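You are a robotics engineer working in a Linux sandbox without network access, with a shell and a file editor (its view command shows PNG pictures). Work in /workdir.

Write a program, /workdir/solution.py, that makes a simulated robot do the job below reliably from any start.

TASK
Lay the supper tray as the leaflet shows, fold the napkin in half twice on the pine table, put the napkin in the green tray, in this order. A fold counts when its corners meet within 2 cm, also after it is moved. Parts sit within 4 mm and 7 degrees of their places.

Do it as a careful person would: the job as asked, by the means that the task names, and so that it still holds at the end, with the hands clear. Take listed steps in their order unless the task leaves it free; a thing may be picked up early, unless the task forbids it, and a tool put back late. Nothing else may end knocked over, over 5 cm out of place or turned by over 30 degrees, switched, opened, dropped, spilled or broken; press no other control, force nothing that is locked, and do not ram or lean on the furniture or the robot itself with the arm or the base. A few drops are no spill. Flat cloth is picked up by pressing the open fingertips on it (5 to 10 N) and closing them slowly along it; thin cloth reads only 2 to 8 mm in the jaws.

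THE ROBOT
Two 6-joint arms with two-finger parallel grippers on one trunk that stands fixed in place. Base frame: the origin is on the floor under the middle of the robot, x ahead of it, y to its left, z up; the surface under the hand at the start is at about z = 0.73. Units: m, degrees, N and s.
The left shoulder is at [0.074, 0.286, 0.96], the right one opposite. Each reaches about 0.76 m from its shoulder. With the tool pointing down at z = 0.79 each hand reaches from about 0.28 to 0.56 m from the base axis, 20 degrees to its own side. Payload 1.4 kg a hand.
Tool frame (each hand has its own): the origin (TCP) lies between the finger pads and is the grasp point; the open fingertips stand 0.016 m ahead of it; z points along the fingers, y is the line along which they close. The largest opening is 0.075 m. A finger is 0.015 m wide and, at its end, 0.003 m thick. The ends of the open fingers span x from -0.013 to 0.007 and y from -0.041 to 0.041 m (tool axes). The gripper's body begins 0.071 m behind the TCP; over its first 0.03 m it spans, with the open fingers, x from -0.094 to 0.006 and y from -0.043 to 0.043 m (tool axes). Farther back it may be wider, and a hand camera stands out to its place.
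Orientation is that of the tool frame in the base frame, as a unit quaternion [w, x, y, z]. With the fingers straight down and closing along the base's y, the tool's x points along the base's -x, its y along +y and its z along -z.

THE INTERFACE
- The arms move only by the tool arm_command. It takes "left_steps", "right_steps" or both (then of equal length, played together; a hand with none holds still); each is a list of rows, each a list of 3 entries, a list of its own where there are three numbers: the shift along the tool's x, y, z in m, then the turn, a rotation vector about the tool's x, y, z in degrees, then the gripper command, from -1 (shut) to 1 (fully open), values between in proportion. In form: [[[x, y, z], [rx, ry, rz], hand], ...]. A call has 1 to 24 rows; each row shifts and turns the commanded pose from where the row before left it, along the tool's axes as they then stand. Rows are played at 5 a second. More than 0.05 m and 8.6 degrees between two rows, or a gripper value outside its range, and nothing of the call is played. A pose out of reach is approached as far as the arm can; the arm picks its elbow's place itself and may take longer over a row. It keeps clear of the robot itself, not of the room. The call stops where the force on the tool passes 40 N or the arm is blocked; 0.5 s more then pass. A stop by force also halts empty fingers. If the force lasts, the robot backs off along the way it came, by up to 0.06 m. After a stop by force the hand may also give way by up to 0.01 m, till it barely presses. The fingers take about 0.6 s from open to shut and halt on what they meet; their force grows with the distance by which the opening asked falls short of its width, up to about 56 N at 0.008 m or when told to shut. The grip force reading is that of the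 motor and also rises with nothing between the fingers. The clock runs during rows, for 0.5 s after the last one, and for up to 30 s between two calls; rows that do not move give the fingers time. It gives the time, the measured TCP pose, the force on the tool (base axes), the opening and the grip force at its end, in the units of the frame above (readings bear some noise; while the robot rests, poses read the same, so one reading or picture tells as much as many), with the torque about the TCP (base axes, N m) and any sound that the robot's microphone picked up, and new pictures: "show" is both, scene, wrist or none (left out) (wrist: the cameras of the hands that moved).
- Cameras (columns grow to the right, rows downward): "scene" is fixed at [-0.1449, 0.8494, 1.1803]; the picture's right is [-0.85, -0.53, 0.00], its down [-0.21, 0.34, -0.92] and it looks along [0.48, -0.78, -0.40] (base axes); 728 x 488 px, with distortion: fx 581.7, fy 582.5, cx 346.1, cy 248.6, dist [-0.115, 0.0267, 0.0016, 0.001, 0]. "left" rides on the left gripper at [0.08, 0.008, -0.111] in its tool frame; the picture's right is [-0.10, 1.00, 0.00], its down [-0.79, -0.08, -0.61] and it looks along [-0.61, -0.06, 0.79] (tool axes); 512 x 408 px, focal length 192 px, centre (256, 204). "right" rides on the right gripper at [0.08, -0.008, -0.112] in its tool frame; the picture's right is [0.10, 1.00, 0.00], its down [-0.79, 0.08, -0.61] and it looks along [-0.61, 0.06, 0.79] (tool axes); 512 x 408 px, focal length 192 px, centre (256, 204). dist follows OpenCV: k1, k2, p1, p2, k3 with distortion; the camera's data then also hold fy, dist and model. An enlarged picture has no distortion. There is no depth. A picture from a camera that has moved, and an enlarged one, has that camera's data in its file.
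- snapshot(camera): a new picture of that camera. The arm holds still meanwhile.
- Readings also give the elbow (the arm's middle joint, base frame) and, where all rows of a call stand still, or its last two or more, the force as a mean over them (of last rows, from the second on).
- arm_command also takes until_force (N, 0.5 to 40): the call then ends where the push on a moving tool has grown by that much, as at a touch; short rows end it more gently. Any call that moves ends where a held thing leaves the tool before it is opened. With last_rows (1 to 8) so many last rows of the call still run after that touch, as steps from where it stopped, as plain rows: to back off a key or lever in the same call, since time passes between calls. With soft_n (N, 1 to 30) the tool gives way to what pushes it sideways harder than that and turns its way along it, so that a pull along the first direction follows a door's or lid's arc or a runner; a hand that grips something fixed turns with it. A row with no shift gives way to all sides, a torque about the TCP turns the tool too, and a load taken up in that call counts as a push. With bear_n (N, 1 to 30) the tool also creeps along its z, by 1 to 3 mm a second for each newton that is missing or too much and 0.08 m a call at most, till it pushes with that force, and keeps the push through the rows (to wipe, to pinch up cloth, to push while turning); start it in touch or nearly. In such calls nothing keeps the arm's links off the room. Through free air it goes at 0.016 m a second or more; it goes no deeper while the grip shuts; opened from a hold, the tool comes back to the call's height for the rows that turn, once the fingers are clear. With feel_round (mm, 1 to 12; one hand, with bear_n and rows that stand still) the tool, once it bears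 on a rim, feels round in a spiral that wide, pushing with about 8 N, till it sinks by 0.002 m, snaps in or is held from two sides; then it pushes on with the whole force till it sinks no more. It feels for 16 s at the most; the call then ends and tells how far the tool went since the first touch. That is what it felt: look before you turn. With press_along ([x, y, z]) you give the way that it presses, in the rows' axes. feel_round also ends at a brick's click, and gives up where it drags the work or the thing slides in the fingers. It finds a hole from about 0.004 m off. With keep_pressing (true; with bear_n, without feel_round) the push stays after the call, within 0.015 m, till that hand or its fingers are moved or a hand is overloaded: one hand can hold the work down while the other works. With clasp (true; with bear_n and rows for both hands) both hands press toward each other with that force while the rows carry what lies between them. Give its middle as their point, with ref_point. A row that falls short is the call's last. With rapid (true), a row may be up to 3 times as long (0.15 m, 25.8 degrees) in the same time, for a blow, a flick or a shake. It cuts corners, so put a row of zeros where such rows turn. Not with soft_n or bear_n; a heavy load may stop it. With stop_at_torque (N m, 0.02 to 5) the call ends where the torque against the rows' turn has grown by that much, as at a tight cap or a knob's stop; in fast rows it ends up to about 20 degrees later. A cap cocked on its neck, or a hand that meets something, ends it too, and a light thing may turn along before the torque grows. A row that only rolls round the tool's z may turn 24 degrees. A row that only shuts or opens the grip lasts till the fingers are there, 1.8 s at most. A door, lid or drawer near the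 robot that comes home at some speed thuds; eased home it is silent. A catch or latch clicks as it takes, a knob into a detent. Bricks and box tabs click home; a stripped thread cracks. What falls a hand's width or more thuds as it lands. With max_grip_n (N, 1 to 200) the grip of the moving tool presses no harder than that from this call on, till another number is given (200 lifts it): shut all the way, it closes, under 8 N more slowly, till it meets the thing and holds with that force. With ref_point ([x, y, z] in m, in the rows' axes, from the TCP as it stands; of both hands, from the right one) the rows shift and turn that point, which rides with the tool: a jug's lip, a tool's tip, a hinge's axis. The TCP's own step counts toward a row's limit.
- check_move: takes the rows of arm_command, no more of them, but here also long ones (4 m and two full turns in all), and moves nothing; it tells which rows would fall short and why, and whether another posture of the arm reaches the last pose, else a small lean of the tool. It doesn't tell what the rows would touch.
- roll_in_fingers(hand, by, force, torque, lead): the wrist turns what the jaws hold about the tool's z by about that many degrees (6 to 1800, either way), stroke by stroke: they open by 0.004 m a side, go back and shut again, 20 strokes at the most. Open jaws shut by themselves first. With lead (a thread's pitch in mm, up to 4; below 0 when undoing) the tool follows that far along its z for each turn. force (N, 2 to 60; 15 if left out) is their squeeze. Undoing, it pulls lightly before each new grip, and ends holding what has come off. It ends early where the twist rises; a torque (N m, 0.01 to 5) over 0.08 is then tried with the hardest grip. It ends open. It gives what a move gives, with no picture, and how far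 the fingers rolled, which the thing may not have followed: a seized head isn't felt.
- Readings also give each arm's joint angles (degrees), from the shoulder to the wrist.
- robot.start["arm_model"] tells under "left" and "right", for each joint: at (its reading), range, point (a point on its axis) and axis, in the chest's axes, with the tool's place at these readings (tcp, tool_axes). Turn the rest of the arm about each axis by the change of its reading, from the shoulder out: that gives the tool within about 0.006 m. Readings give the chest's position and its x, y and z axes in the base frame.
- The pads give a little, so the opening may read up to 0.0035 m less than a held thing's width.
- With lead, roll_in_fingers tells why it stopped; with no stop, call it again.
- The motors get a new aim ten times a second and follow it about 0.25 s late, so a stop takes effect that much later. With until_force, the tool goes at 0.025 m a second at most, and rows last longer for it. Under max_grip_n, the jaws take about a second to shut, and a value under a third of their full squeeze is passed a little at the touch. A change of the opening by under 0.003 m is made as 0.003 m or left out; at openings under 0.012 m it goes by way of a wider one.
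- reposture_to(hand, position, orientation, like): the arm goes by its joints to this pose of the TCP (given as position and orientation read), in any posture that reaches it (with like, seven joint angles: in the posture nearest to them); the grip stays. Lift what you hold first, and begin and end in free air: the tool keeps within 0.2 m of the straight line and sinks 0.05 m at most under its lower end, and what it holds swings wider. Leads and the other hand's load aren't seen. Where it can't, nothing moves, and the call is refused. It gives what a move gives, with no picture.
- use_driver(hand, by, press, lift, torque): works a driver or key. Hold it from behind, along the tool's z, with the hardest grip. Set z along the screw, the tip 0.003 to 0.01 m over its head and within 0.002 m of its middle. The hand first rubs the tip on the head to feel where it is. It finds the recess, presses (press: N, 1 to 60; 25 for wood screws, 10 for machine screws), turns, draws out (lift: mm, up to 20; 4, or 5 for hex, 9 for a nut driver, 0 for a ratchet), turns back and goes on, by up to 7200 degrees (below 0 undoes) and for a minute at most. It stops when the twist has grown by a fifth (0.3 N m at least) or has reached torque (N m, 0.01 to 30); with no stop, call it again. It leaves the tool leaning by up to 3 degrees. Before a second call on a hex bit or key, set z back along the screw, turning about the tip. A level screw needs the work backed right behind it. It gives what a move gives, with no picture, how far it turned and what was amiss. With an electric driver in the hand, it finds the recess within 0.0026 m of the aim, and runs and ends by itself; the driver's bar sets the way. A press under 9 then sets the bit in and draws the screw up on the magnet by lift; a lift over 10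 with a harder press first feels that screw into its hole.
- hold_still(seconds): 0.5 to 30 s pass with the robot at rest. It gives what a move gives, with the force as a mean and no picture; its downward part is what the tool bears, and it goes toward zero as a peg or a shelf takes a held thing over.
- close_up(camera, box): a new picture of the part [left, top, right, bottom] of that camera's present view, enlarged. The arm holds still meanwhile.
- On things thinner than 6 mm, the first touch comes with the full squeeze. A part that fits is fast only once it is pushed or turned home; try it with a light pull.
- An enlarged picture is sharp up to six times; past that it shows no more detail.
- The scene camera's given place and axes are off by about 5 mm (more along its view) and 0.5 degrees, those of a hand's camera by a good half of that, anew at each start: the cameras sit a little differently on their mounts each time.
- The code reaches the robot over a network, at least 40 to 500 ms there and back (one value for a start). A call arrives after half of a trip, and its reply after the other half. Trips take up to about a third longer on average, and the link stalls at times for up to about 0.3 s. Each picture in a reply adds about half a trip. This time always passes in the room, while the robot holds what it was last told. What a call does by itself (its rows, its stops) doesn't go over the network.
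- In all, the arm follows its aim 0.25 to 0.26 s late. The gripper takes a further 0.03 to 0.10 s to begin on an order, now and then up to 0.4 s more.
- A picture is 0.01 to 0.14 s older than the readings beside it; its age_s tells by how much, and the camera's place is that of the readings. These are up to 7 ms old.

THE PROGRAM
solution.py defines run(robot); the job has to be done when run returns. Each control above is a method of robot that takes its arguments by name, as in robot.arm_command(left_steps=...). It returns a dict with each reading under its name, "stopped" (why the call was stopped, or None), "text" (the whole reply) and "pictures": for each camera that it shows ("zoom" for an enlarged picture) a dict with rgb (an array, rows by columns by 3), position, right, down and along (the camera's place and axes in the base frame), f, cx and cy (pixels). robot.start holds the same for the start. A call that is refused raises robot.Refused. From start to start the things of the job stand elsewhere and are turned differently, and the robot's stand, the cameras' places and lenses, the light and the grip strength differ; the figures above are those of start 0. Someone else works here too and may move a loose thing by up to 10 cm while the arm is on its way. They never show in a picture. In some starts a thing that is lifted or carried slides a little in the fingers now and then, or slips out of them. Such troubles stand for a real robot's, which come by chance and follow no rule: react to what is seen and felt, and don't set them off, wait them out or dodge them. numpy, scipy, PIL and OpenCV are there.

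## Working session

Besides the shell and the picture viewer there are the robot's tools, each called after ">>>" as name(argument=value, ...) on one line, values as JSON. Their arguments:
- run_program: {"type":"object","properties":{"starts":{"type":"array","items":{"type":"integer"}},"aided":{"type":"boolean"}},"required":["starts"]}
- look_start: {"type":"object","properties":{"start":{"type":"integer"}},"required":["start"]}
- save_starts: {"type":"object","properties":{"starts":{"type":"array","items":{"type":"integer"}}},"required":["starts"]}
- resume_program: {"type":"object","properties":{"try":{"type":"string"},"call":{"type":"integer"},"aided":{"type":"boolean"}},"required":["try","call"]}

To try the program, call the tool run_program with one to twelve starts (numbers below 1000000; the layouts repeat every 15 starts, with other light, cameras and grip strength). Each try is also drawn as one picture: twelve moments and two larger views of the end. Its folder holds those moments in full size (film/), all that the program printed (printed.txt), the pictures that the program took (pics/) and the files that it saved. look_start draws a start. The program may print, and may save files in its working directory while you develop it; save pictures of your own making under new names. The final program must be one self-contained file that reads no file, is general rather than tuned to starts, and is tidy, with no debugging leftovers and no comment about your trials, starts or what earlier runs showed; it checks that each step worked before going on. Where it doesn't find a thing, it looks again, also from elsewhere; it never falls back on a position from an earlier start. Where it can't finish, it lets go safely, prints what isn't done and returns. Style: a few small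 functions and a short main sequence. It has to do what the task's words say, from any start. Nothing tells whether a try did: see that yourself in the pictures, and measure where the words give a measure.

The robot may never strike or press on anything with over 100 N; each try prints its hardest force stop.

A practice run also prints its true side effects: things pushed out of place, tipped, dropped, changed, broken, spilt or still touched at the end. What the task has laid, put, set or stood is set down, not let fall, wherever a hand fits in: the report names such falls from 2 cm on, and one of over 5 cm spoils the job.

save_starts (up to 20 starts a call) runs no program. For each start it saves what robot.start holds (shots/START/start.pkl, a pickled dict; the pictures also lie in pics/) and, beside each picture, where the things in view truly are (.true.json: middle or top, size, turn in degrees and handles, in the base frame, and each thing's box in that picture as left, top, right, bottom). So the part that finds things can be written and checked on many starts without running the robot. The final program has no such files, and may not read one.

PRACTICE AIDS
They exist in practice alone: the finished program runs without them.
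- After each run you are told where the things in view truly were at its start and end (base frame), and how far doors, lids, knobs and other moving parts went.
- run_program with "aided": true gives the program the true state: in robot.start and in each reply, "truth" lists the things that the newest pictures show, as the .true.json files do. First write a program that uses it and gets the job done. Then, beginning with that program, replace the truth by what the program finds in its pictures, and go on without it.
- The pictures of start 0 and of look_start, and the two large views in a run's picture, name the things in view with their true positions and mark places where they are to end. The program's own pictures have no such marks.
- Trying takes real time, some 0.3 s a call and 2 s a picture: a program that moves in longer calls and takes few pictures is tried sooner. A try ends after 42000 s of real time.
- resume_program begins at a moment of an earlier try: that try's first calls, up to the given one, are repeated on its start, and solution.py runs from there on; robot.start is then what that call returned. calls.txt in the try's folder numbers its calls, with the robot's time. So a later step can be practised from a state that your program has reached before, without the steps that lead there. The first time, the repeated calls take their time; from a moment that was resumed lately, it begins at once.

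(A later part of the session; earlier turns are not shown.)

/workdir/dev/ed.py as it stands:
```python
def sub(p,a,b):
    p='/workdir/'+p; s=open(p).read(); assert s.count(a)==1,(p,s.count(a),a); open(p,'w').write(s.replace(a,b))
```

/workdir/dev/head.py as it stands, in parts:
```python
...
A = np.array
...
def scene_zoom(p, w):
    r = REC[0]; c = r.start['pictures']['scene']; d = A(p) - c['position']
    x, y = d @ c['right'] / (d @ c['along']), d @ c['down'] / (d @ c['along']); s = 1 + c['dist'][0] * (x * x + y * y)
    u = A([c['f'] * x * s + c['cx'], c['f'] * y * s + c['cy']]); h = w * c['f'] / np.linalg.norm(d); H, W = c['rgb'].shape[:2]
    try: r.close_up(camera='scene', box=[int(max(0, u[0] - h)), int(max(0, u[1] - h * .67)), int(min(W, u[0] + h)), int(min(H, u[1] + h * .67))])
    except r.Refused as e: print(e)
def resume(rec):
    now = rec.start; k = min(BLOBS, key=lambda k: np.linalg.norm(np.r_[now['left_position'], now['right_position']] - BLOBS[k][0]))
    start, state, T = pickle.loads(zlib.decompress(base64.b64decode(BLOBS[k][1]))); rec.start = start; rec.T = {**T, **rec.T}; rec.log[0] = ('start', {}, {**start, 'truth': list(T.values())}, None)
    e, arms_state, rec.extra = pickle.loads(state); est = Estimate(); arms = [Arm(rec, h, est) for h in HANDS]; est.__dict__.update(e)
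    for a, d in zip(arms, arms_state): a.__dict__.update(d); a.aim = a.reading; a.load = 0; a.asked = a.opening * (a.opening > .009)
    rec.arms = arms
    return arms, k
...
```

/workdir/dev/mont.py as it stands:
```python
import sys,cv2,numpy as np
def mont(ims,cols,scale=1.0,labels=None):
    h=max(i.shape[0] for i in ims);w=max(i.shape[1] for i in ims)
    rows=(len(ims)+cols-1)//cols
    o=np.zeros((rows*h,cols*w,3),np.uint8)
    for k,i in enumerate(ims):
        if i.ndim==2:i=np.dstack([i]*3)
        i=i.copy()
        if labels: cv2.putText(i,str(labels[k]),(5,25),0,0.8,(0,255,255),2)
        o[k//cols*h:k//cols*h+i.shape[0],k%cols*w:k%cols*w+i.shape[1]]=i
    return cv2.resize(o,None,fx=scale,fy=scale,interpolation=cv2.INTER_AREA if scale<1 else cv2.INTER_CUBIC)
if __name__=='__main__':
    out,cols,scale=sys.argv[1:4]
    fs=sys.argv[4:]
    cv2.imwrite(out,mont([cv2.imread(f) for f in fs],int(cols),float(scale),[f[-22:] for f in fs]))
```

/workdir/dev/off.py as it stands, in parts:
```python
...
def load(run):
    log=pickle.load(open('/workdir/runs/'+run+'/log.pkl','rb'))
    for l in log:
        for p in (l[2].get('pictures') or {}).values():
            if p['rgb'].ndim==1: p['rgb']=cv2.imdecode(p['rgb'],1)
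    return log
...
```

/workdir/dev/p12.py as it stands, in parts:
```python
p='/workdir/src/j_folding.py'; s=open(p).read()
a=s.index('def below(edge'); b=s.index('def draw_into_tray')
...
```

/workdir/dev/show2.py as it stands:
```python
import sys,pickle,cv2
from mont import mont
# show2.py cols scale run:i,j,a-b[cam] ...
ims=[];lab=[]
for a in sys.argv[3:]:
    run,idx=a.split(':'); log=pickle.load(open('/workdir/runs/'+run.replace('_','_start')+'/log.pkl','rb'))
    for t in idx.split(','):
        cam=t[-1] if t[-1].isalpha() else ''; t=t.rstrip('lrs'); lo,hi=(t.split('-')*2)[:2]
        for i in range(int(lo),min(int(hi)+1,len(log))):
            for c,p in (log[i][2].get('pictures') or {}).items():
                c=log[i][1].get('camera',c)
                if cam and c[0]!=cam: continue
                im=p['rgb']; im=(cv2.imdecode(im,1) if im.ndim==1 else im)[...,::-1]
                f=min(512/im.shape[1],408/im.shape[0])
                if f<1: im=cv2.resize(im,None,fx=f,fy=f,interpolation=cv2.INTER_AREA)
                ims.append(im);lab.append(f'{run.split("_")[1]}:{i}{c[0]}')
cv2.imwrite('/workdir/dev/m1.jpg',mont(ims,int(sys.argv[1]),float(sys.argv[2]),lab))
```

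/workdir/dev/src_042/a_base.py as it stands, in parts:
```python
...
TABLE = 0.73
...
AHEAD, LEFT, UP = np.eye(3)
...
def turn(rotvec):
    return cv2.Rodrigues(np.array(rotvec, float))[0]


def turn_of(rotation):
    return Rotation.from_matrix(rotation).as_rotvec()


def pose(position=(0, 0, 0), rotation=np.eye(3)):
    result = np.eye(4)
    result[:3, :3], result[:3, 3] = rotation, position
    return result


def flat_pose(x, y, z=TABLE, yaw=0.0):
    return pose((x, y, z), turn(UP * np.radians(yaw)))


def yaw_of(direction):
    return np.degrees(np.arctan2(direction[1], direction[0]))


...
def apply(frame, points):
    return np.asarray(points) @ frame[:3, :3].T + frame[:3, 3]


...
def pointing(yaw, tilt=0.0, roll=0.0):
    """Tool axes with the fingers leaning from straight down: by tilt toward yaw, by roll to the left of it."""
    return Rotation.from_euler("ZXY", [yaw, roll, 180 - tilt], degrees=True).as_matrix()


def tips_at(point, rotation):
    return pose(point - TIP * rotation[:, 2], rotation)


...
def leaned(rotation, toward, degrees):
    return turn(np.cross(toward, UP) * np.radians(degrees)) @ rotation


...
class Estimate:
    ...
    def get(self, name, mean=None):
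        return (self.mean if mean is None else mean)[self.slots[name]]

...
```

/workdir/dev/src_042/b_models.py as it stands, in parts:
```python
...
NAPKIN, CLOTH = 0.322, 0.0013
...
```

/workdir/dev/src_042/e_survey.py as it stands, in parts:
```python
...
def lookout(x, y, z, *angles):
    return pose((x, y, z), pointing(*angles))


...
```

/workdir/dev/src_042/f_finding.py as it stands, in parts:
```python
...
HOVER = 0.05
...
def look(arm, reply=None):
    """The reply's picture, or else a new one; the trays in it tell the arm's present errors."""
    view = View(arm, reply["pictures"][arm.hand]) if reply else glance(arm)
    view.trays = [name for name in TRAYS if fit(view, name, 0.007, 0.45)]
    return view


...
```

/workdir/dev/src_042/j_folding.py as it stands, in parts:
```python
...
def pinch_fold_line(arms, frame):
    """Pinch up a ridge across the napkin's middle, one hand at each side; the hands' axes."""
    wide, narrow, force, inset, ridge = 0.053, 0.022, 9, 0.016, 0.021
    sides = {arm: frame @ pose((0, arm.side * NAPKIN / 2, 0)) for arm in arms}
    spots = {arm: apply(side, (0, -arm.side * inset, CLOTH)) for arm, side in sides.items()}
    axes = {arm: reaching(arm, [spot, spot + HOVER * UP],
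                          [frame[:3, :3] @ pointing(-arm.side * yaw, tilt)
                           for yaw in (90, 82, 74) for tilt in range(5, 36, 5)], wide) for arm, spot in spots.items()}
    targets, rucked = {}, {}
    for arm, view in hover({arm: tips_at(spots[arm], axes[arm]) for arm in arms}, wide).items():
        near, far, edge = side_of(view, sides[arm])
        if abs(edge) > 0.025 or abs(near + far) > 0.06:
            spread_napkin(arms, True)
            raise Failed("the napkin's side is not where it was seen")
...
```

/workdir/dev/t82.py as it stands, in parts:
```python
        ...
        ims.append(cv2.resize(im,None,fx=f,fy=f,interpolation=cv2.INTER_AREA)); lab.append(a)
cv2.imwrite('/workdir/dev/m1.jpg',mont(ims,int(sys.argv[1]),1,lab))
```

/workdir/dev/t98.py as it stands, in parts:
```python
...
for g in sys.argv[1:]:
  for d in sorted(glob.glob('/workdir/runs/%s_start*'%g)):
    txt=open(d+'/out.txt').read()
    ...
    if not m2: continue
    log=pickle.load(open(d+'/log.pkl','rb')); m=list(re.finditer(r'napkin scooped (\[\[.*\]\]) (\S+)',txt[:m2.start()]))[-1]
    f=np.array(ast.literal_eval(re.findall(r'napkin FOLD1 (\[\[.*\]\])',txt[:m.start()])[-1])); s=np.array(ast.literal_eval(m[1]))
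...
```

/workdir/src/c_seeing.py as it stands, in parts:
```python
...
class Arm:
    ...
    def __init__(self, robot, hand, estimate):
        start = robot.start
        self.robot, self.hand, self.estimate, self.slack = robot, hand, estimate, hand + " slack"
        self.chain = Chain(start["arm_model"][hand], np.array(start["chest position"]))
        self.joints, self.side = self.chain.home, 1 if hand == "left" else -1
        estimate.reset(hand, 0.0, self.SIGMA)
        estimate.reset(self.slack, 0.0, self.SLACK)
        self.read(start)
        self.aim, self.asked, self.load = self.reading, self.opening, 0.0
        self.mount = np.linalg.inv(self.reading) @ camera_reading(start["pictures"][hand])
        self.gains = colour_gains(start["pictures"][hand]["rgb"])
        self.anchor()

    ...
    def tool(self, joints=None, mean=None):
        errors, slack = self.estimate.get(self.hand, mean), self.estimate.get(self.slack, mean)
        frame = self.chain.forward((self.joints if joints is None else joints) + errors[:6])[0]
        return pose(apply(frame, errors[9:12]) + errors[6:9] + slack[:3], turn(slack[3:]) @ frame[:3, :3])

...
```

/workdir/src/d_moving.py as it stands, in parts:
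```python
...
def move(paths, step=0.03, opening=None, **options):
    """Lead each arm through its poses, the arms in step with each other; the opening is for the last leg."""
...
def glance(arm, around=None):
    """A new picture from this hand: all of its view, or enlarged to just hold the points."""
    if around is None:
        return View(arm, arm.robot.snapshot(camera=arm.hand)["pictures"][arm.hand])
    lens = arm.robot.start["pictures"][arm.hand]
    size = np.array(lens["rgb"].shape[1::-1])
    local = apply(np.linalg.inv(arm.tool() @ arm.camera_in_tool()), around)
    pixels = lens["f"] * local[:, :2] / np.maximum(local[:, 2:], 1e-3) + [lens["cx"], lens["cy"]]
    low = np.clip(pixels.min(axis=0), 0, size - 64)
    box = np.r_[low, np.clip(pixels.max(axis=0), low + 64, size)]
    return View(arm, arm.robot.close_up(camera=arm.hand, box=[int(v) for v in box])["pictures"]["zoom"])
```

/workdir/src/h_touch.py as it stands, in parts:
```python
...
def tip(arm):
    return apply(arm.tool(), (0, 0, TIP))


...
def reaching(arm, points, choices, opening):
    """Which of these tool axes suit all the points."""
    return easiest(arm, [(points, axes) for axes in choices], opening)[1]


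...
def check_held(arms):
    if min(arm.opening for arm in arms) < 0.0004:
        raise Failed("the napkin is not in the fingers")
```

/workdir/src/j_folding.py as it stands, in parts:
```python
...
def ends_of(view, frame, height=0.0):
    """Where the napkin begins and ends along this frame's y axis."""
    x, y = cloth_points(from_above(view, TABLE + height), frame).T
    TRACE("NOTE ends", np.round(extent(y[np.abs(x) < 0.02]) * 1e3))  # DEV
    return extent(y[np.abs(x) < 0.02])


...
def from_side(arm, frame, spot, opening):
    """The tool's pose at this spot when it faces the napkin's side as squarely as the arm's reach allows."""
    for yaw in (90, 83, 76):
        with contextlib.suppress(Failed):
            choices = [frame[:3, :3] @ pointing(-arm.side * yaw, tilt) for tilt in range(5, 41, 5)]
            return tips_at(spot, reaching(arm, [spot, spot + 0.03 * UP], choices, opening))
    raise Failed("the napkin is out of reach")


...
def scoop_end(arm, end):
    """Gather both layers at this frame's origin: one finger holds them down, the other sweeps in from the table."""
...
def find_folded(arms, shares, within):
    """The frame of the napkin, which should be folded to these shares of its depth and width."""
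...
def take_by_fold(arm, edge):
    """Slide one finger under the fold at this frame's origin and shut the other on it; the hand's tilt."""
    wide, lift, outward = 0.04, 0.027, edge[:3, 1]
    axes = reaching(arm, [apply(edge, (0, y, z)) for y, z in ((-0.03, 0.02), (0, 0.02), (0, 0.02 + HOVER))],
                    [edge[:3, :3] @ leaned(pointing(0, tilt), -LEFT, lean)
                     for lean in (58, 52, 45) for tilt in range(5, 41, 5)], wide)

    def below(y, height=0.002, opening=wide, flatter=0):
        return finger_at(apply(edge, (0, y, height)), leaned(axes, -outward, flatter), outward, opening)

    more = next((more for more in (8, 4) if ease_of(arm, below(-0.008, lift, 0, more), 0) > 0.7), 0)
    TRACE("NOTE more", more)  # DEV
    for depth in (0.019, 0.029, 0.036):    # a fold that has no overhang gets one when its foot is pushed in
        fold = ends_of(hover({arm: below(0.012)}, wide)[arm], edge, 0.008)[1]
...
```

```bash
cd /workdir/dev; python3 - <<'E'
from ed import sub
sub('src/j_folding.py','[spot, spot + 0.03 * UP]','[spot, spot + HOVER * UP]')
sub('src/j_folding.py','for lean in (58, 52, 45) for tilt in range(5, 41, 5)], wide)','for lean in (58, 52, 45) for tilt in np.arange(5, 41, 2.5)], wide)')
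E
cat > e28.py <<'E'

def main(r):
    arms, k = resume(r); left, right = arms
    strip = find_folded(arms, (0.48, 1), 0.02)
    move({left: [lookout(0.3, 0.2, 1.02, -10, 15)]})
    dx = V.get('dx', 0)
    axes = scoop_end(right, strip @ pose((dx, NAPKIN / 2, 0)))
    end = strip @ pose((0.007 + dx, -NAPKIN / 2, 0))
    last = reaching(right, [apply(end, (0, y, 0.01)) for y in (-0.02, 0.04)],
                    [end[:3, :3] @ pointing(0, tilt) for tilt in (20, 25, 30, 15)], 0.016)
    def station(y, height, x=0):
        point, share = apply(end, (x, y, height)), np.interp(y, (0.12, 0.25), (1, 0))
        return tips_at(point, reaching(right, [point], [turn(share * turn_of(last @ axes.T)) @ axes], 0))
    def report(tag, pics=True):
        if pics: scene_zoom(tip(right) * (1, 1, 0) + (0, 0.02, TABLE + 0.02), 0.13); r.snapshot(camera='right')
        c = apply(np.linalg.inv(end), r.T['napkin']['own_corners']) * 1e3
        print('RESULT', tag, 'c0', np.round(c[0]), *['c%d %s' % (i, np.round(c[i] - c[0])) for i in (1, 2, 3)], r.T['napkin']['top_z'])
    report('scooped')
    way = V.get('way', [(0.277, 0.032), (0.242, 0.045), (0.18, 0.045), (0.12, 0.045), (0.08, 0.045)])
    for stop in way[:-1]:
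        move({right: [station(*stop)]}, step=0.012); report(stop)
    for stops in (way[-1:], way[-1:], way[-1:]):
        reply = move({right: [station(*stop) for stop in stops]}, step=0.012, show="wrist")
        check_held([right])
        slid = ends_of(look(right, reply), end)[0]
        end = end @ pose(slid * LEFT)
        if slid > -0.012:
            break
    report('over')
    move({right: [station(0.0455, 0.045), station(0.0335, 0.018)]}, step=0.012)
    report('down')
    move({right: [station(0.0315, 0.013)]}, step=0.006, opening=0.016)
    move({right: [station(-0.0225, 0.011), station(-0.0225, 0.05), station(0.02, 0.10)]}, step=0.012)
    report('END')
E
cat > x.sh <<'E'
#!/bin/bash
# x.sh exp.py 'V-dict' states...
echo "V = $2" > /workdir/dev/v.py; e=$1; shift; shift; python3 /workdir/dev/build.py $e+v.py "$@"
E
chmod +x x.sh; for s in 227 216 220; do grep -n 'FOLD1' -B6 ../runs/042_start$s/out.txt | grep '#' | cut -c1-60| tail -2; done; ./x.sh e28.py '{}' 042_227:251
```

```text
1938 lines
```

```bash
cd /workdir; for s in 042_start227 042_start216 042_start220 038_start200; do awk '/^#/{p2=p1;p1=$0} /FOLD1/{print substr(p2,1,90); print substr(p1,1,90); exit}' runs/$s/out.txt; done
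```

```text
#251 t=294.4   l6 [0.427 0.001 0.832] F[-1.5, 2.9, -0.1] o=15.6 g=0 r6 [ 0.46  -0.285  0.8
#252 t=297.8 {'show': 'wrist'}  l14 [0.315 0.094 1.028] F[0.7, 0.1, 0.4] o=74.9 g=0 r14 [ 
#278 t=469.7   l6 [0.437 0.006 0.82 ] F[0.8, -1.6, -1.0] o=16.0 g=0 r6 [ 0.449 -0.304  0.8
#279 t=473.3 {'show': 'wrist'}  l14 [0.32  0.115 1.023] F[-0.3, 0.1, -0.5] o=74.5 g=0 r14 
#280 t=416.8   l6 [ 0.455 -0.012  0.829] F[-1.3, 0.7, -1.6] o=15.8 g=0 r6 [ 0.521 -0.304  
#281 t=420.5 {'show': 'wrist'}  l15 [0.366 0.063 1.029] F[-0.3, 0.5, -0.6] o=74.9 g=0 r15 
#242 t=383.8   l6 [ 0.483 -0.002  0.823] F[0.9, -0.7, -1.0] o=15.7 g=0 r6 [ 0.519 -0.308  
#243 t=387.7 {'show': 'wrist'}  l15 [0.366 0.161 1.024] F[0.2, 0.1, -0.3] o=74.8 g=0 r15 [
```

```bash
cd /workdir/dev; ./x.sh e28.py '{}' 042_227:251 042_216:278 042_220:280 038_200:242
```

```text
1938 lines
```

>>> resume_program(try="042_start227", call=251, aided=true)

```text
start 227: the program ran to its end; ended at 330 s after 37 calls; force stops 0; side effects: none; picture: runs/048_start227/film.png
truly, at the start (base frame, m): rice bowl middle [0.527, -0.211, 0.757], turned 98.0 degrees; relish dish middle [0.48, -0.416, 0.743], turned 88.0 degrees; tea cup middle [0.563, -0.382, 0.759], turned 96.0 degrees; long chopstick middle [0.27, -0.046, 0.747], turned 100.0 degrees; long chopstick middle [0.308, -0.04, 0.747], turned 100.0 degrees; napkin middle [0.457, 0.002, 0.736], its own corners [[0.628, -0.159, 0.731], [0.611, 0.164, 0.732], [0.297, 0.149, 0.75], [0.314, -0.163, 0.755]], 98% lying open; pine table top [0.598, -0.06, 0.73], turned 90.0 degrees; basket top [0.368, 0.228, 0.735], turned -87.0 degrees; supper tray middle [0.333, -0.335, 0.742], turned -90.0 degrees; chopstick stand middle [0.289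, -0.043, 0.736], turned -80.0 degrees; green tray middle [0.368, 0.228, 0.745], turned -87.0 degrees
truly, at the end (base frame, m): rice bowl middle [0.356, -0.256, 0.762], turned 98.0 degrees; relish dish middle [0.364, -0.351, 0.748], turned 88.0 degrees; tea cup middle [0.361, -0.429, 0.764], turned 96.0 degrees; long chopstick middle [0.271, -0.336, 0.753], turned 89.0 degrees; long chopstick middle [0.283, -0.335, 0.753], turned 90.0 degrees; napkin middle [0.53, -0.212, 0.734], its own corners [[0.611, -0.287, 0.731], [0.615, -0.291, 0.732], [0.613, -0.278, 0.734], [0.602, -0.277, 0.731]], 27% lying open; pine table top [0.598, -0.06, 0.73], turned 90.0 degrees; basket top [0.368, 0.229, 0.735], turned -87.0 degrees; supper tray middle [0.333, -0.335, 0.742], turned -90.0 degrees; supper tray leaflet middle [0.777, -0.142, 0.863], turned -74.0 degrees; green tray middle [0.368, 0.229, 0.745], turned -87.0 degrees; chopstick stand middle [0.289, -0.043, 0.736], turned -80.0 degrees
```

```bash
cd /workdir; grep 'RESULT\|HELD\|ends\|Trace\|Error' runs/048_start227/out.txt | cut -c1-150; cd dev; cat > seq.py <<'E'
# seq.py run scale -> montage of scene zooms and right snapshots after each RESULT
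import sys,pickle,cv2,numpy as np
from mont import mont
rows=[];lab=[];n=0
cams=sys.argv[3] if len(sys.argv)>3 else 'sr'
for run in sys.argv[1].split(','):
    log=pickle.load(open('/workdir/runs/'+run.replace('_','_start')+'/log.pkl','rb'))
    idx=[i for i,e in enumerate(log) if e[0]=='close_up' and e[1]['camera']=='scene']
    for c in cams:
        for i in idx:
            p=log[i][2]['pictures']['zoom'] if c=='s' else log[i+1][2]['pictures']['right']
            im=cv2.imdecode(p['rgb'],1)[...,::-1]
            if c=='r': im=im[0:300,56:456]
            rows.append(cv2.resize(im,(400,280),interpolation=cv2.INTER_AREA)); lab.append(f'{run}:{i}')
    n=len(idx)
cv2.imwrite('/workdir/dev/m1.jpg',mont(rows,int(sys.argv[4]) if len(sys.argv)>4 else 4,float(sys.argv[2]),lab))
E
python3 seq.py 048_227 1
```

```text
   NOTE ends [-252.    1.]
   HELD [2.3] [9.7]
RESULT scooped c0 [77.  7.  2.] c1 [-23. 320.   2.] c2 [-23. 322.  -1.] c3 [-9.  5. -1.] 0.756
RESULT (0.277, 0.032) c0 [77.  6.  2.] c1 [-26. 309.  23.] c2 [-30. 310.  14.] c3 [-9.  6. -1.] 0.775
RESULT (0.242, 0.045) c0 [77.  6.  2.] c1 [-36. 281.  43.] c2 [-43. 281.  30.] c3 [-9.  6. -1.] 0.788
RESULT (0.18, 0.045) c0 [77.  4.  1.] c1 [-30. 219.  42.] c2 [-32. 220.  32.] c3 [-9.  7.  0.] 0.79
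RESULT (0.12, 0.045) c0 [77.  3.  1.] c1 [-29. 163.  44.] c2 [-31. 163.  35.] c3 [-8.  8.  0.] 0.79
   NOTE ends [ 12. 185.]
RESULT over c0 [ 78. -11.   1.] c1 [-30. 124.  43.] c2 [-33. 124.  35.] c3 [-9. 10.  0.] 0.789
RESULT down c0 [ 76. -12.   1.] c1 [-25.  90.  25.] c2 [-27.  90.  14.] c3 [-8. 11.  0.] 0.771
RESULT END c0 [ 76. -12.   1.] c1 [ 4. -4.  1.] c2 [3. 9. 3.] c3 [-8. 11.  0.] 0.758
```

View /workdir/dev/m1.jpg

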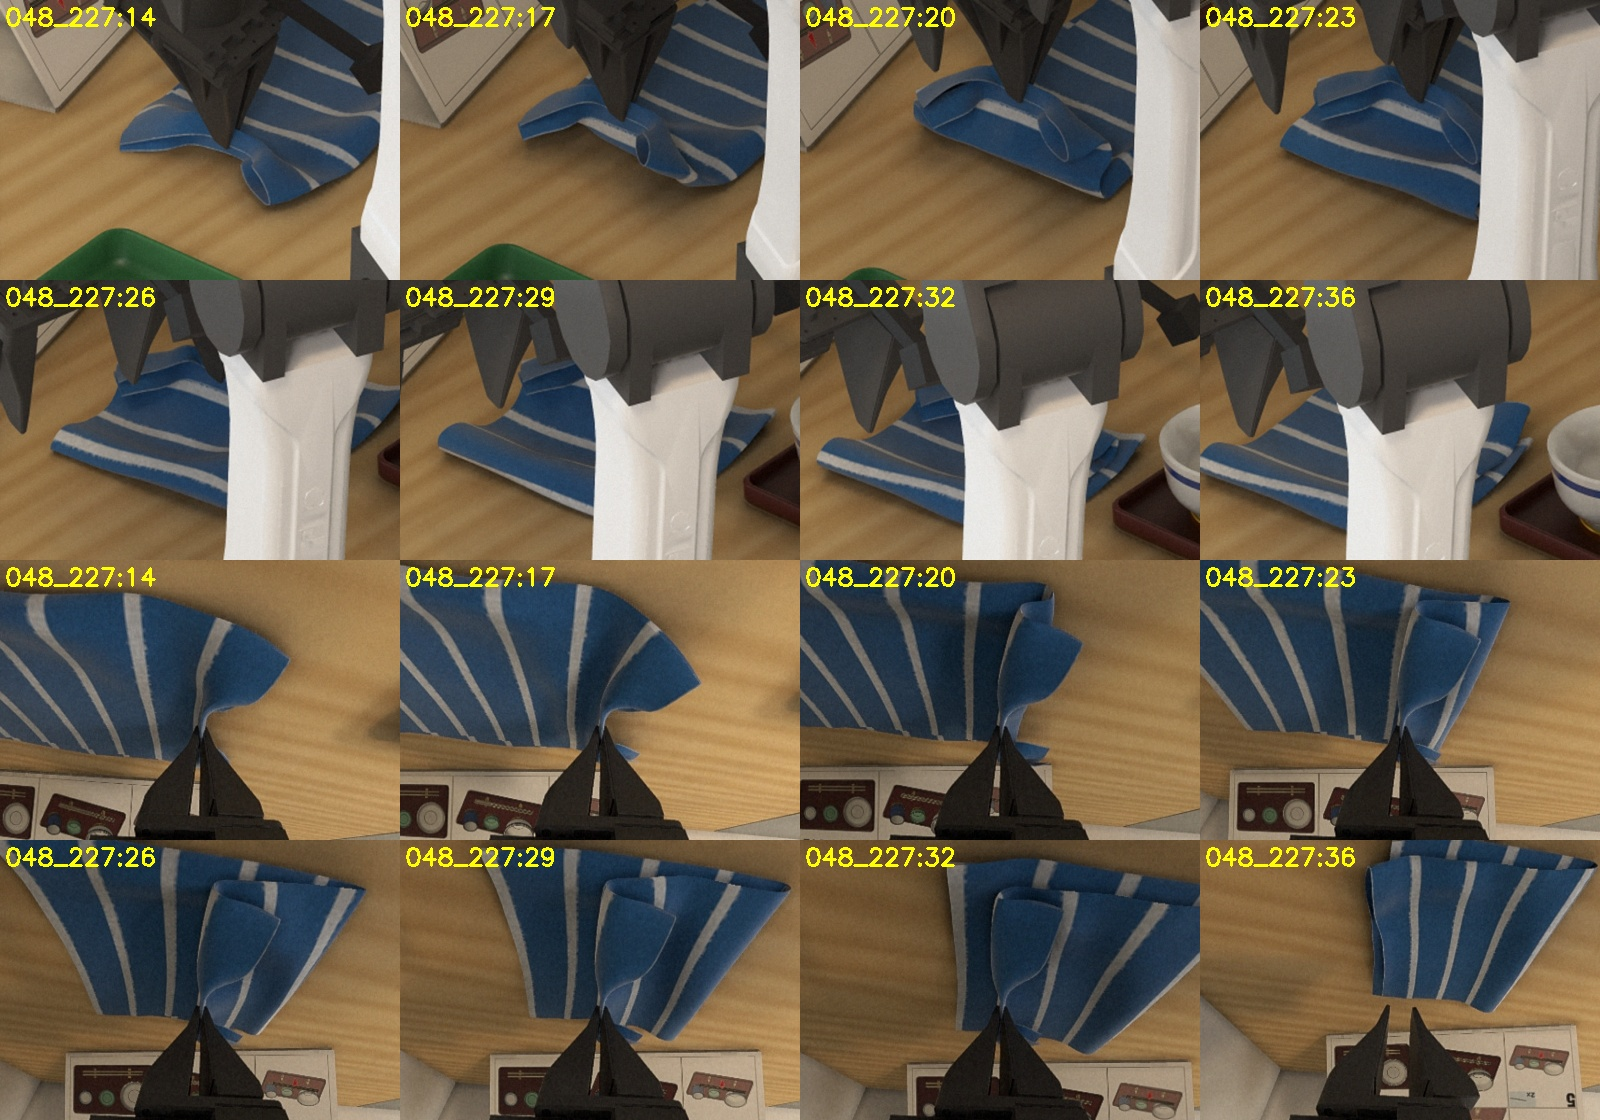

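```bash
cd /workdir; for s in 042_start227 042_start216 042_start220 038_start200; do awk '/napkin scooped/{f=1;n=0} f&&/^#/{a[n++]=substr($0,1,80)} /napkin down/{for(i=0;i<n;i++)print a[i]; exit}' runs/$s/out.txt; echo; done; cd dev; python3 show2.py 4 0.8 042_227:264-266 042_216:304-306 042_220:300-310r| head
```

```text
#265 t=319.3   r24 [ 0.529 -0.214  0.791] F[1.1, 0.2, 0.1] o=2.3 g=46
#266 t=320.0 {'show': 'wrist'}  r1 [ 0.529 -0.214  0.791] F[1.3, 0.3, 0.1] o=2.3
#267 t=321.9   r6 [ 0.534 -0.251  0.77 ] F[0.2, 0.5, 1.2] o=2.3 g=46

#305 t=518.9   r24 [ 0.523 -0.227  0.794] F[0.8, -0.2, -0.4] o=2.3 g=55
#306 t=519.9 {'show': 'wrist'}  r1 [ 0.525 -0.226  0.796] F[1.4, 0.3, 0.2] o=2.3
#307 t=521.9   r5 [ 0.53  -0.256  0.775] F[-0.2, 0.0, 0.6] o=2.3 g=55

#294 t=443.0 {'show': 'wrist'}  r24 [ 0.573 -0.224  0.791] F[-1.0, 0.1, -0.1] o=
#295 t=444.9   r5 [ 0.583 -0.257  0.768] F[-2.0, 0.1, 0.6] o=2.4 g=58

#256 t=417.5   r24 [ 0.591 -0.226  0.787] F[0.6, 0.1, -0.4] o=3.0 g=25
#257 t=418.6 {'show': 'wrist'}  r1 [ 0.592 -0.224  0.788] F[5.0, -0.9, -0.2] o=3
#258 t=420.8   r5 [ 0.601 -0.258  0.77 ] F[3.0, 0.6, 0.4] o=3.0 g=24
```

View /workdir/dev/m1.jpg

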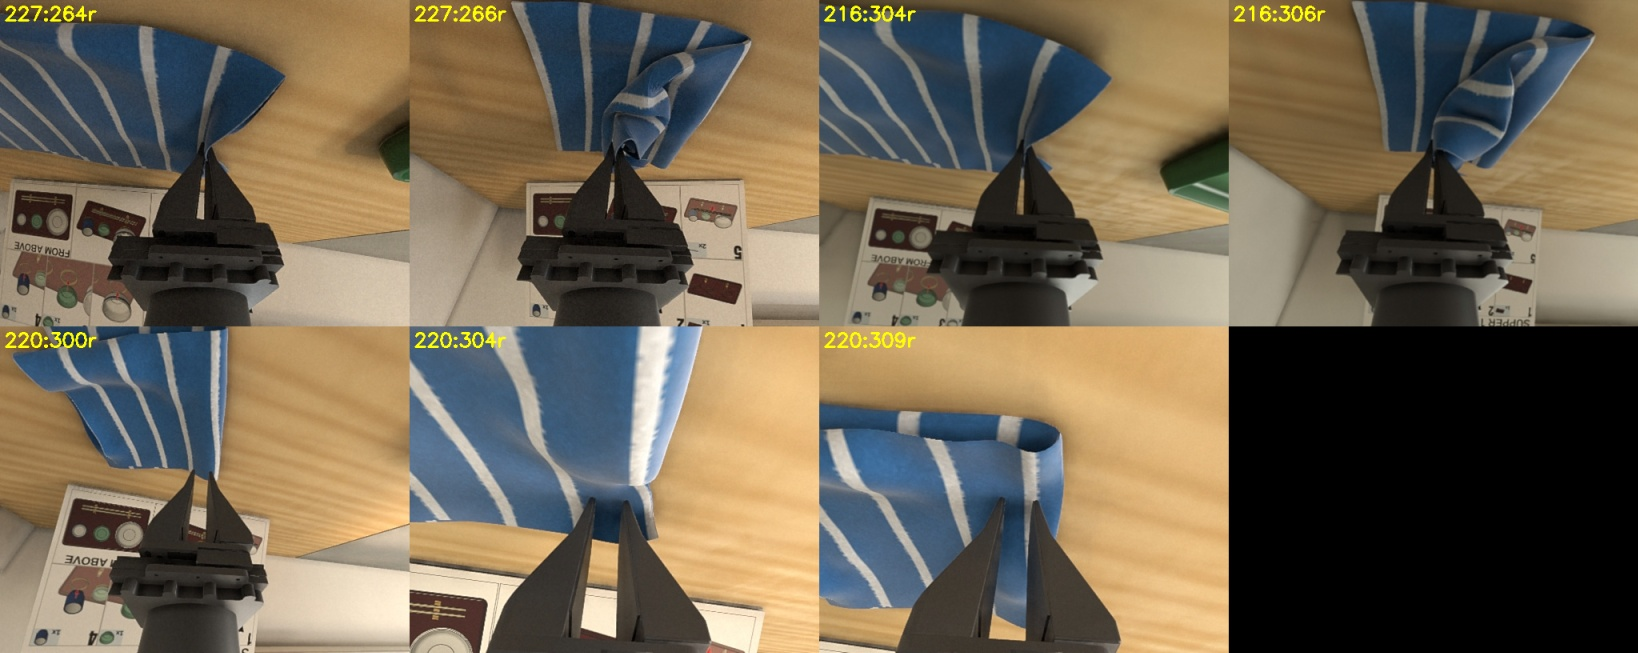

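```bash
cd /workdir/dev; cat > e29.py <<'E'

def main(r):
    arms, k = resume(r); left, right = arms; right.asked = 0.0
    T = A(r.T['napkin']['own_corners']); axes = right.tool()[:3, :3]; yaw = yaw_of(np.cross(axes[:, 1], UP))
    f = flat_pose(*tip(right)[:2], TABLE, yaw); y0 = apply(np.linalg.inv(f), T[[0, 3]])[:, 1].mean()
    end = f @ pose((0.007, y0, 0)); axes = end[:3, :3] @ pointing(0, np.degrees(np.arcsin(end[:3, 0] @ axes[:, 2])))
    print('RESULT start', np.round(apply(np.linalg.inv(end), tip(right)) * 1e3))
    move({left: [lookout(0.3, 0.42, 0.98, 30, 5)]})
    def station(y, height, x=0, lean=0): return tips_at(apply(end, (x, y, height)), leaned(axes, end[:3, 1], lean))
    def report(tag, pics=True):
        if pics: scene_zoom(tip(right) * (1, 1, 0) + (0, 0.02, TABLE + 0.02), 0.13); r.snapshot(camera='right')
        c = apply(np.linalg.inv(end), r.T['napkin']['own_corners']) * 1e3
        print('RESULT', tag, 'c0', np.round(c[0]), *['c%d %s' % (i, np.round(c[i] - c[0])) for i in (1, 2, 3)], r.T['napkin']['top_z'])
    for leg in V['legs']:
        move({right: [station(*p) for p in leg]}, step=V.get('step', 0.012)); report(leg[-1])
    if V.get('finish'):
        slid = apply(np.linalg.inv(end), A(r.T['napkin']['own_corners'])[[0, 3]])[:, 1].mean(); end = end @ pose(slid * LEFT)
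        move({right: [station(0.0455, 0.045), station(0.0335, 0.018)]}, step=0.012)
        move({right: [station(0.0315, 0.013)]}, step=0.006, opening=0.016)
        move({right: [station(-0.0225, 0.011), station(-0.0225, 0.05), station(0.02, 0.10)]}, step=0.012)
        report('END')
E
./x.sh e29.py "dict(legs=[[(.277,.032)],[(.26,.04)],[(.242,.045)],[(.21,.045)],[(.18,.045)],[(.12,.045)],[(.14,.08)],[(.16,.11)],[(.08,.045)]],finish=1)" 042_227:264 042_216:304
```

```text
1925 lines
```

>>> resume_program(try="042_start227", call=264, aided=true)

```text
start 227: the program ran to its end; ended at 338 s after 33 calls; force stops 0; side effects: none; picture: runs/049_start227/film.png
truly, at the start (base frame, m): rice bowl middle [0.527, -0.211, 0.757], turned 98.0 degrees; relish dish middle [0.48, -0.416, 0.743], turned 88.0 degrees; tea cup middle [0.563, -0.382, 0.759], turned 96.0 degrees; long chopstick middle [0.27, -0.046, 0.747], turned 100.0 degrees; long chopstick middle [0.308, -0.04, 0.747], turned 100.0 degrees; napkin middle [0.457, 0.002, 0.736], its own corners [[0.628, -0.159, 0.731], [0.611, 0.164, 0.732], [0.297, 0.149, 0.75], [0.314, -0.163, 0.755]], 98% lying open; pine table top [0.598, -0.06, 0.73], turned 90.0 degrees; basket top [0.368, 0.228, 0.735], turned -87.0 degrees; supper tray middle [0.333, -0.335, 0.742], turned -90.0 degrees; chopstick stand middle [0.289, -0.043, 0.736], turned -80.0 degrees; green tray middle [0.368, 0.228, 0.745], turned -87.0 degrees
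truly, at the end (base frame, m): rice bowl middle [0.356, -0.256, 0.762], turned 98.0 degrees; relish dish middle [0.364, -0.351, 0.748], turned 88.0 degrees; tea cup middle [0.361, -0.429, 0.764], turned 96.0 degrees; long chopstick middle [0.271, -0.336, 0.753], turned 89.0 degrees; long chopstick middle [0.283, -0.335, 0.753], turned 90.0 degrees; napkin middle [0.531, -0.224, 0.733], its own corners [[0.611, -0.292, 0.731], [0.617, -0.307, 0.731], [0.612, -0.297, 0.733], [0.603, -0.281, 0.731]], 29% lying open; pine table top [0.598, -0.06, 0.73], turned 90.0 degrees; basket top [0.368, 0.229, 0.735], turned -87.0 degrees; supper tray middle [0.333, -0.335, 0.742], turned -90.0 degrees; supper tray leaflet middle [0.777, -0.142, 0.863], turned -74.0 degrees; green tray middle [0.368, 0.229, 0.745], turned -87.0 degrees; chopstick stand middle [0.289, -0.043, 0.736], turned -80.0 degrees
```

```bash
cd /workdir; grep 'RESULT\|Trace\|Error\|Failed' runs/049_start227/out.txt | cut -c1-150; cd dev; python3 seq.py 049_227 0.8 sr 5
```

```text
RESULT start [ -7. 289.   8.]
RESULT (0.277, 0.032) c0 [74. -4.  2.] c1 [-29. 312.  20.] c2 [-28. 316.  17.] c3 [-8.  7. -1.] 0.783
RESULT (0.26, 0.04) c0 [74. -4.  2.] c1 [-37. 302.  32.] c2 [-38. 305.  26.] c3 [-8.  7. -1.] 0.791
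RESULT (0.242, 0.045) c0 [74. -6.  1.] c1 [-42. 289.  41.] c2 [-43. 291.  32.] c3 [-7.  9.  0.] 0.796
RESULT (0.21, 0.045) c0 [74. -6.  1.] c1 [-46. 259.  41.] c2 [-46. 259.  31.] c3 [-7.  8.  0.] 0.797
RESULT (0.18, 0.045) c0 [74. -6.  1.] c1 [-43. 227.  39.] c2 [-42. 228.  30.] c3 [-7.  8.  0.] 0.797
RESULT (0.12, 0.045) c0 [74. -7.  1.] c1 [-46. 172.  42.] c2 [-43. 172.  33.] c3 [-7.  9.  0.] 0.797
RESULT (0.14, 0.08) c0 [74. -7.  1.] c1 [-47. 189.  76.] c2 [-46. 190.  68.] c3 [-7.  9.  0.] 0.83
RESULT (0.16, 0.11) c0 [74. -7.  1.] c1 [-52. 209. 105.] c2 [-48. 209.  96.] c3 [-7.  9.  0.] 0.86
RESULT (0.08, 0.045) c0 [74. -9.  1.] c1 [-46. 134.  52.] c2 [-44. 134.  44.] c3 [-8. 11.  0.] 0.806
RESULT END c0 [73. -6.  1.] c1 [  5. -15.   0.] c2 [ 1. -5.  2.] c3 [-7. 12.  0.] 0.75
```

View /workdir/dev/m1.jpg

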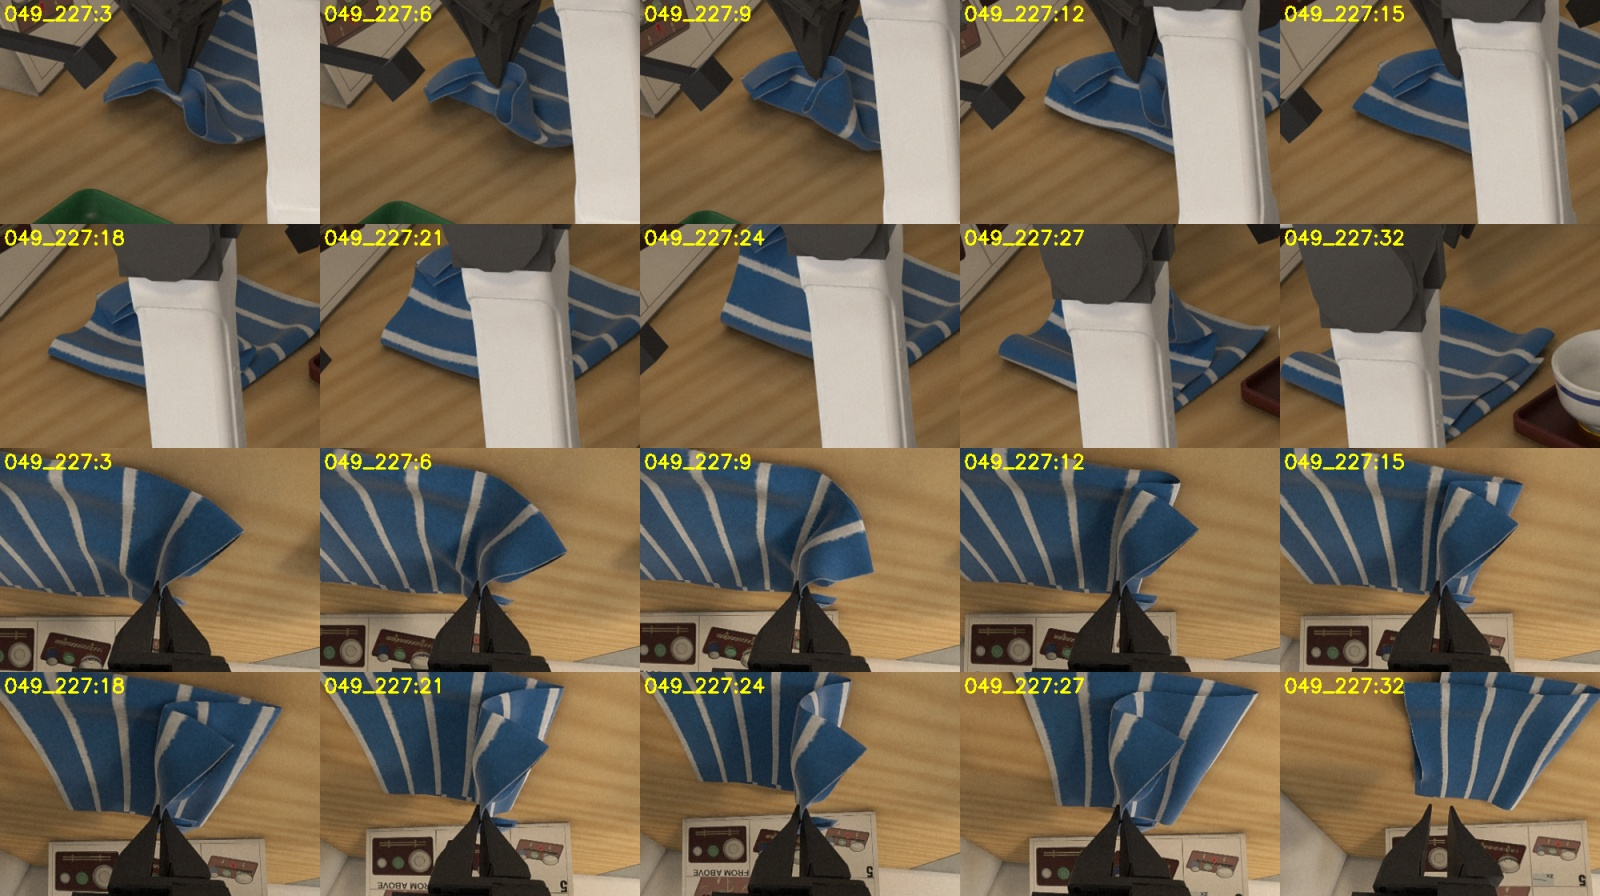

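```bash
cd /workdir/dev; sed -i 's/lookout(0.3, 0.42, 0.98, 30, 5)/lookout(0.22, 0.2, 1.02, -10, 5)/' e29.py; ./x.sh e29.py "dict(legs=[[(.277,.032),(.242,.045),(.12,.045),(.08,.045)]],finish=1)" 042_227:264 042_216:304
```

```text
1925 lines
```

>>> resume_program(try="042_start227", call=264, aided=true)

```text
start 227: the program ran to its end; ended at 328 s after 9 calls; force stops 0; side effects: none; picture: runs/050_start227/film.png
truly, at the start (base frame, m): rice bowl middle [0.527, -0.211, 0.757], turned 98.0 degrees; relish dish middle [0.48, -0.416, 0.743], turned 88.0 degrees; tea cup middle [0.563, -0.382, 0.759], turned 96.0 degrees; long chopstick middle [0.27, -0.046, 0.747], turned 100.0 degrees; long chopstick middle [0.308, -0.04, 0.747], turned 100.0 degrees; napkin middle [0.457, 0.002, 0.736], its own corners [[0.628, -0.159, 0.731], [0.611, 0.164, 0.732], [0.297, 0.149, 0.75], [0.314, -0.163, 0.755]], 98% lying open; pine table top [0.598, -0.06, 0.73], turned 90.0 degrees; basket top [0.368, 0.228, 0.735], turned -87.0 degrees; supper tray middle [0.333, -0.335, 0.742], turned -90.0 degrees; chopstick stand middle [0.289, -0.043, 0.736], turned -80.0 degrees; green tray middle [0.368, 0.228, 0.745], turned -87.0 degrees
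truly, at the end (base frame, m): rice bowl middle [0.356, -0.256, 0.762], turned 98.0 degrees; relish dish middle [0.364, -0.351, 0.748], turned 88.0 degrees; tea cup middle [0.361, -0.429, 0.764], turned 96.0 degrees; long chopstick middle [0.271, -0.336, 0.753], turned 89.0 degrees; long chopstick middle [0.283, -0.335, 0.753], turned 90.0 degrees; napkin middle [0.531, -0.223, 0.734], its own corners [[0.611, -0.292, 0.731], [0.618, -0.306, 0.731], [0.614, -0.296, 0.733], [0.603, -0.281, 0.731]], 29% lying open; pine table top [0.598, -0.06, 0.73], turned 90.0 degrees; basket top [0.368, 0.229, 0.735], turned -87.0 degrees; supper tray middle [0.333, -0.335, 0.742], turned -90.0 degrees; supper tray leaflet middle [0.777, -0.142, 0.863], turned -74.0 degrees; green tray middle [0.368, 0.229, 0.745], turned -87.0 degrees; chopstick stand middle [0.289, -0.043, 0.736], turned -80.0 degrees
```

```bash
cd /workdir/dev; ./x.sh e29.py "dict(legs=[[(.28,.04),(.255,.07),(.21,.085),(.15,.07),(.08,.045)]],finish=1)" 042_227:264 042_216:304
```

```text
1925 lines
```

>>> resume_program(try="042_start227", call=264, aided=true)

```text
start 227: the program ran to its end; ended at 328 s after 9 calls; force stops 0; side effects: none; picture: runs/051_start227/film.png
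truly, at the start (base frame, m): rice bowl middle [0.527, -0.211, 0.757], turned 98.0 degrees; relish dish middle [0.48, -0.416, 0.743], turned 88.0 degrees; tea cup middle [0.563, -0.382, 0.759], turned 96.0 degrees; long chopstick middle [0.27, -0.046, 0.747], turned 100.0 degrees; long chopstick middle [0.308, -0.04, 0.747], turned 100.0 degrees; napkin middle [0.457, 0.002, 0.736], its own corners [[0.628, -0.159, 0.731], [0.611, 0.164, 0.732], [0.297, 0.149, 0.75], [0.314, -0.163, 0.755]], 98% lying open; pine table top [0.598, -0.06, 0.73], turned 90.0 degrees; basket top [0.368, 0.228, 0.735], turned -87.0 degrees; supper tray middle [0.333, -0.335, 0.742], turned -90.0 degrees; chopstick stand middle [0.289, -0.043, 0.736], turned -80.0 degrees; green tray middle [0.368, 0.228, 0.745], turned -87.0 degrees
truly, at the end (base frame, m): rice bowl middle [0.356, -0.256, 0.762], turned 98.0 degrees; relish dish middle [0.364, -0.351, 0.748], turned 88.0 degrees; tea cup middle [0.361, -0.429, 0.764], turned 96.0 degrees; long chopstick middle [0.271, -0.336, 0.753], turned 89.0 degrees; long chopstick middle [0.283, -0.335, 0.753], turned 90.0 degrees; napkin middle [0.53, -0.225, 0.734], its own corners [[0.611, -0.288, 0.731], [0.617, -0.307, 0.731], [0.61, -0.304, 0.733], [0.603, -0.28, 0.731]], 29% lying open; pine table top [0.598, -0.06, 0.73], turned 90.0 degrees; basket top [0.368, 0.229, 0.735], turned -87.0 degrees; supper tray middle [0.333, -0.335, 0.742], turned -90.0 degrees; supper tray leaflet middle [0.777, -0.142, 0.863], turned -74.0 degrees; green tray middle [0.368, 0.229, 0.745], turned -87.0 degrees; chopstick stand middle [0.289, -0.043, 0.736], turned -80.0 degrees
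```

```bash
cd /workdir; grep 'RESULT\|Trace\|Error\|Failed' runs/05[01]_start227/out.txt | cut -c1-150; cd dev; python3 seq.py 050_227,051_227 0.8 sr 4
```

```text
runs/050_start227/out.txt:RESULT start [ -7. 289.   8.]
runs/050_start227/out.txt:RESULT (0.08, 0.045) c0 [74. -9.  1.] c1 [-49. 133.  43.] c2 [-47. 134.  34.] c3 [-8. 12.  0.] 0.799
runs/050_start227/out.txt:RESULT END c0 [73. -7.  1.] c1 [  6. -15.   0.] c2 [ 3. -4.  2.] c3 [-7. 12.  0.] 0.75
runs/051_start227/out.txt:RESULT start [ -7. 289.   8.]
runs/051_start227/out.txt:RESULT (0.08, 0.045) c0 [74. -5.  1.] c1 [-46. 129.  43.] c2 [-44. 129.  34.] c3 [-7.  8.  0.] 0.8
runs/051_start227/out.txt:RESULT END c0 [74. -5.  1.] c1 [  5. -19.   0.] c2 [ -2. -16.   2.] c3 [-7.  9.  0.] 0.75
```

View /workdir/dev/m1.jpg

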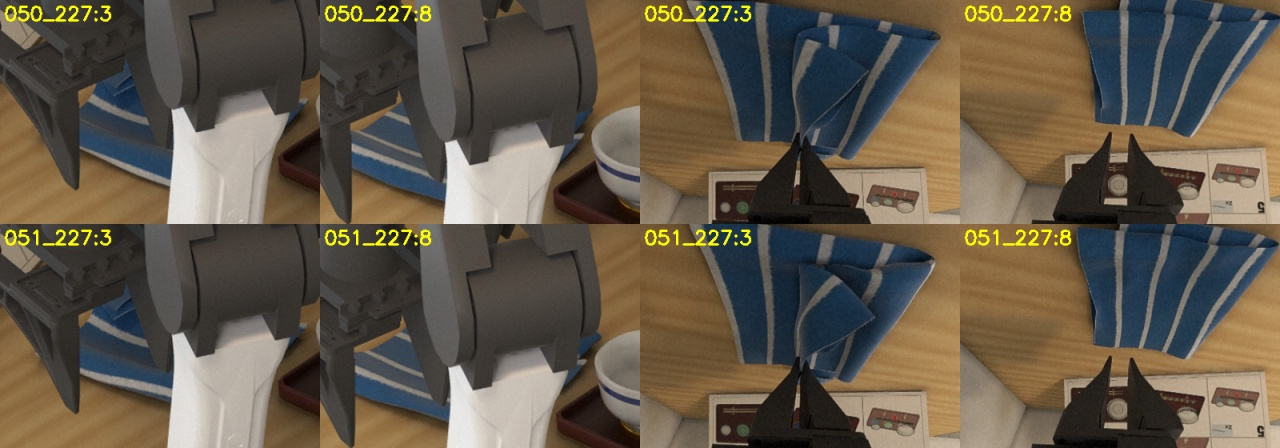

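```bash
cd /workdir/dev; cat > t99.py <<'E'
import pickle,sys,numpy as np,cv2
from scipy.spatial.transform import Rotation as R
np.set_printoptions(linewidth=200,suppress=True,precision=1)
def path(run,c):
    log=pickle.load(open('/workdir/runs/'+run.replace('_','_start')+'/log.pkl','rb'))
    r=[e[2] for e in log[:c] if 'right_position' in e[2]]
    r=r[-1] if r else log[0][2]
    w,x,y,z=r['right_orientation']; M=R.from_quat([x,y,z,w]).as_matrix(); p=np.zeros(3); M0=M.copy(); out=[]
    for s,t,g in log[c][1]['right_steps']:
        p=p+M@s; M=M@R.from_rotvec(np.radians(t)).as_matrix(); out.append(np.r_[p*1e3,np.degrees(R.from_matrix(M@M0.T).as_rotvec())])
    print(run,c,r['right_position'],r['right_orientation']); print(np.array(out)[[0,1,2,3,4,5,6,8,10,13,16,-1]].T)
for a in sys.argv[1:]: run,c=a.split(':'); path(run,int(c))
E
python3 t99.py 042_227:265 050_227:2 042_216:305
```

```text
042_227 265 [0.5065, 0.0006, 0.7574] [0.182, -0.065, 0.98, -0.044]
[[   2.8    5.7    8.5    9.1    9.7   10.3   11.    12.6   14.2   16.6   19.    22.6]
 [  -5.9  -11.9  -17.8  -26.5  -35.3  -44.1  -52.8  -75.   -97.2 -130.5 -163.8 -215. ]
 [   7.8   15.6   23.5   26.7   30.    33.2   36.5   36.5   36.5   36.5   36.5   36.5]
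 [   1.5    2.9    4.4    4.4    4.4    4.4    4.4    4.3    4.3    4.3    4.2    4.2]
 [   0.1    0.2    0.2    0.3    0.3    0.3    0.3    0.3    0.4    0.4    0.5    0.6]
 [  -0.    -0.    -0.1   -0.1   -0.1   -0.1   -0.1   -0.1   -0.1   -0.1   -0.1   -0.1]]
050_227 2 [0.5067, 0.0006, 0.7576] [0.181, -0.065, 0.98, -0.044]
[[   2.6    5.2    7.9    8.5    9.1    9.8   10.4   12.1   13.7   16.1   18.6   22.3]
 [  -4.    -8.   -12.1  -20.8  -29.6  -38.4  -47.1  -69.3  -91.5 -124.8 -158.1 -209.2]
 [   7.7   15.4   23.2   26.4   29.6   32.8   36.    36.    35.9   35.9   35.8   35.7]
 [   1.5    3.     4.6    4.5    4.5    4.5    4.5    4.5    4.5    4.4    4.4    4.3]
 [   0.1    0.3    0.4    0.4    0.4    0.4    0.4    0.5    0.5    0.6    0.6    0.7]
 [  -0.    -0.    -0.    -0.    -0.    -0.    -0.    -0.    -0.    -0.    -0.    -0.1]]
042_216 305 [0.5036, -0.0033, 0.761] [0.205, 0.005, 0.979, 0.001]
[[   2.8    5.6    8.4    9.1    9.7   10.3   11.    12.5   14.    16.2   18.5   21.7]
 [  -6.7  -13.3  -20.   -28.9  -37.9  -46.9  -55.8  -78.7 -101.5 -135.8 -170.1 -222.9]
 [   7.5   15.    22.5   25.8   29.1   32.4   35.7   35.9   36.    36.3   36.5   36.8]
 [   0.6    1.3    1.9    1.9    1.8    1.7    1.7    1.5    1.3    1.     0.8    0.3]
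 [   0.     0.     0.1    0.     0.     0.     0.    -0.    -0.    -0.    -0.1   -0. ]
 [  -0.    -0.    -0.    -0.1   -0.1   -0.1   -0.1   -0.1   -0.1   -0.1   -0.1   -0.1]]
```

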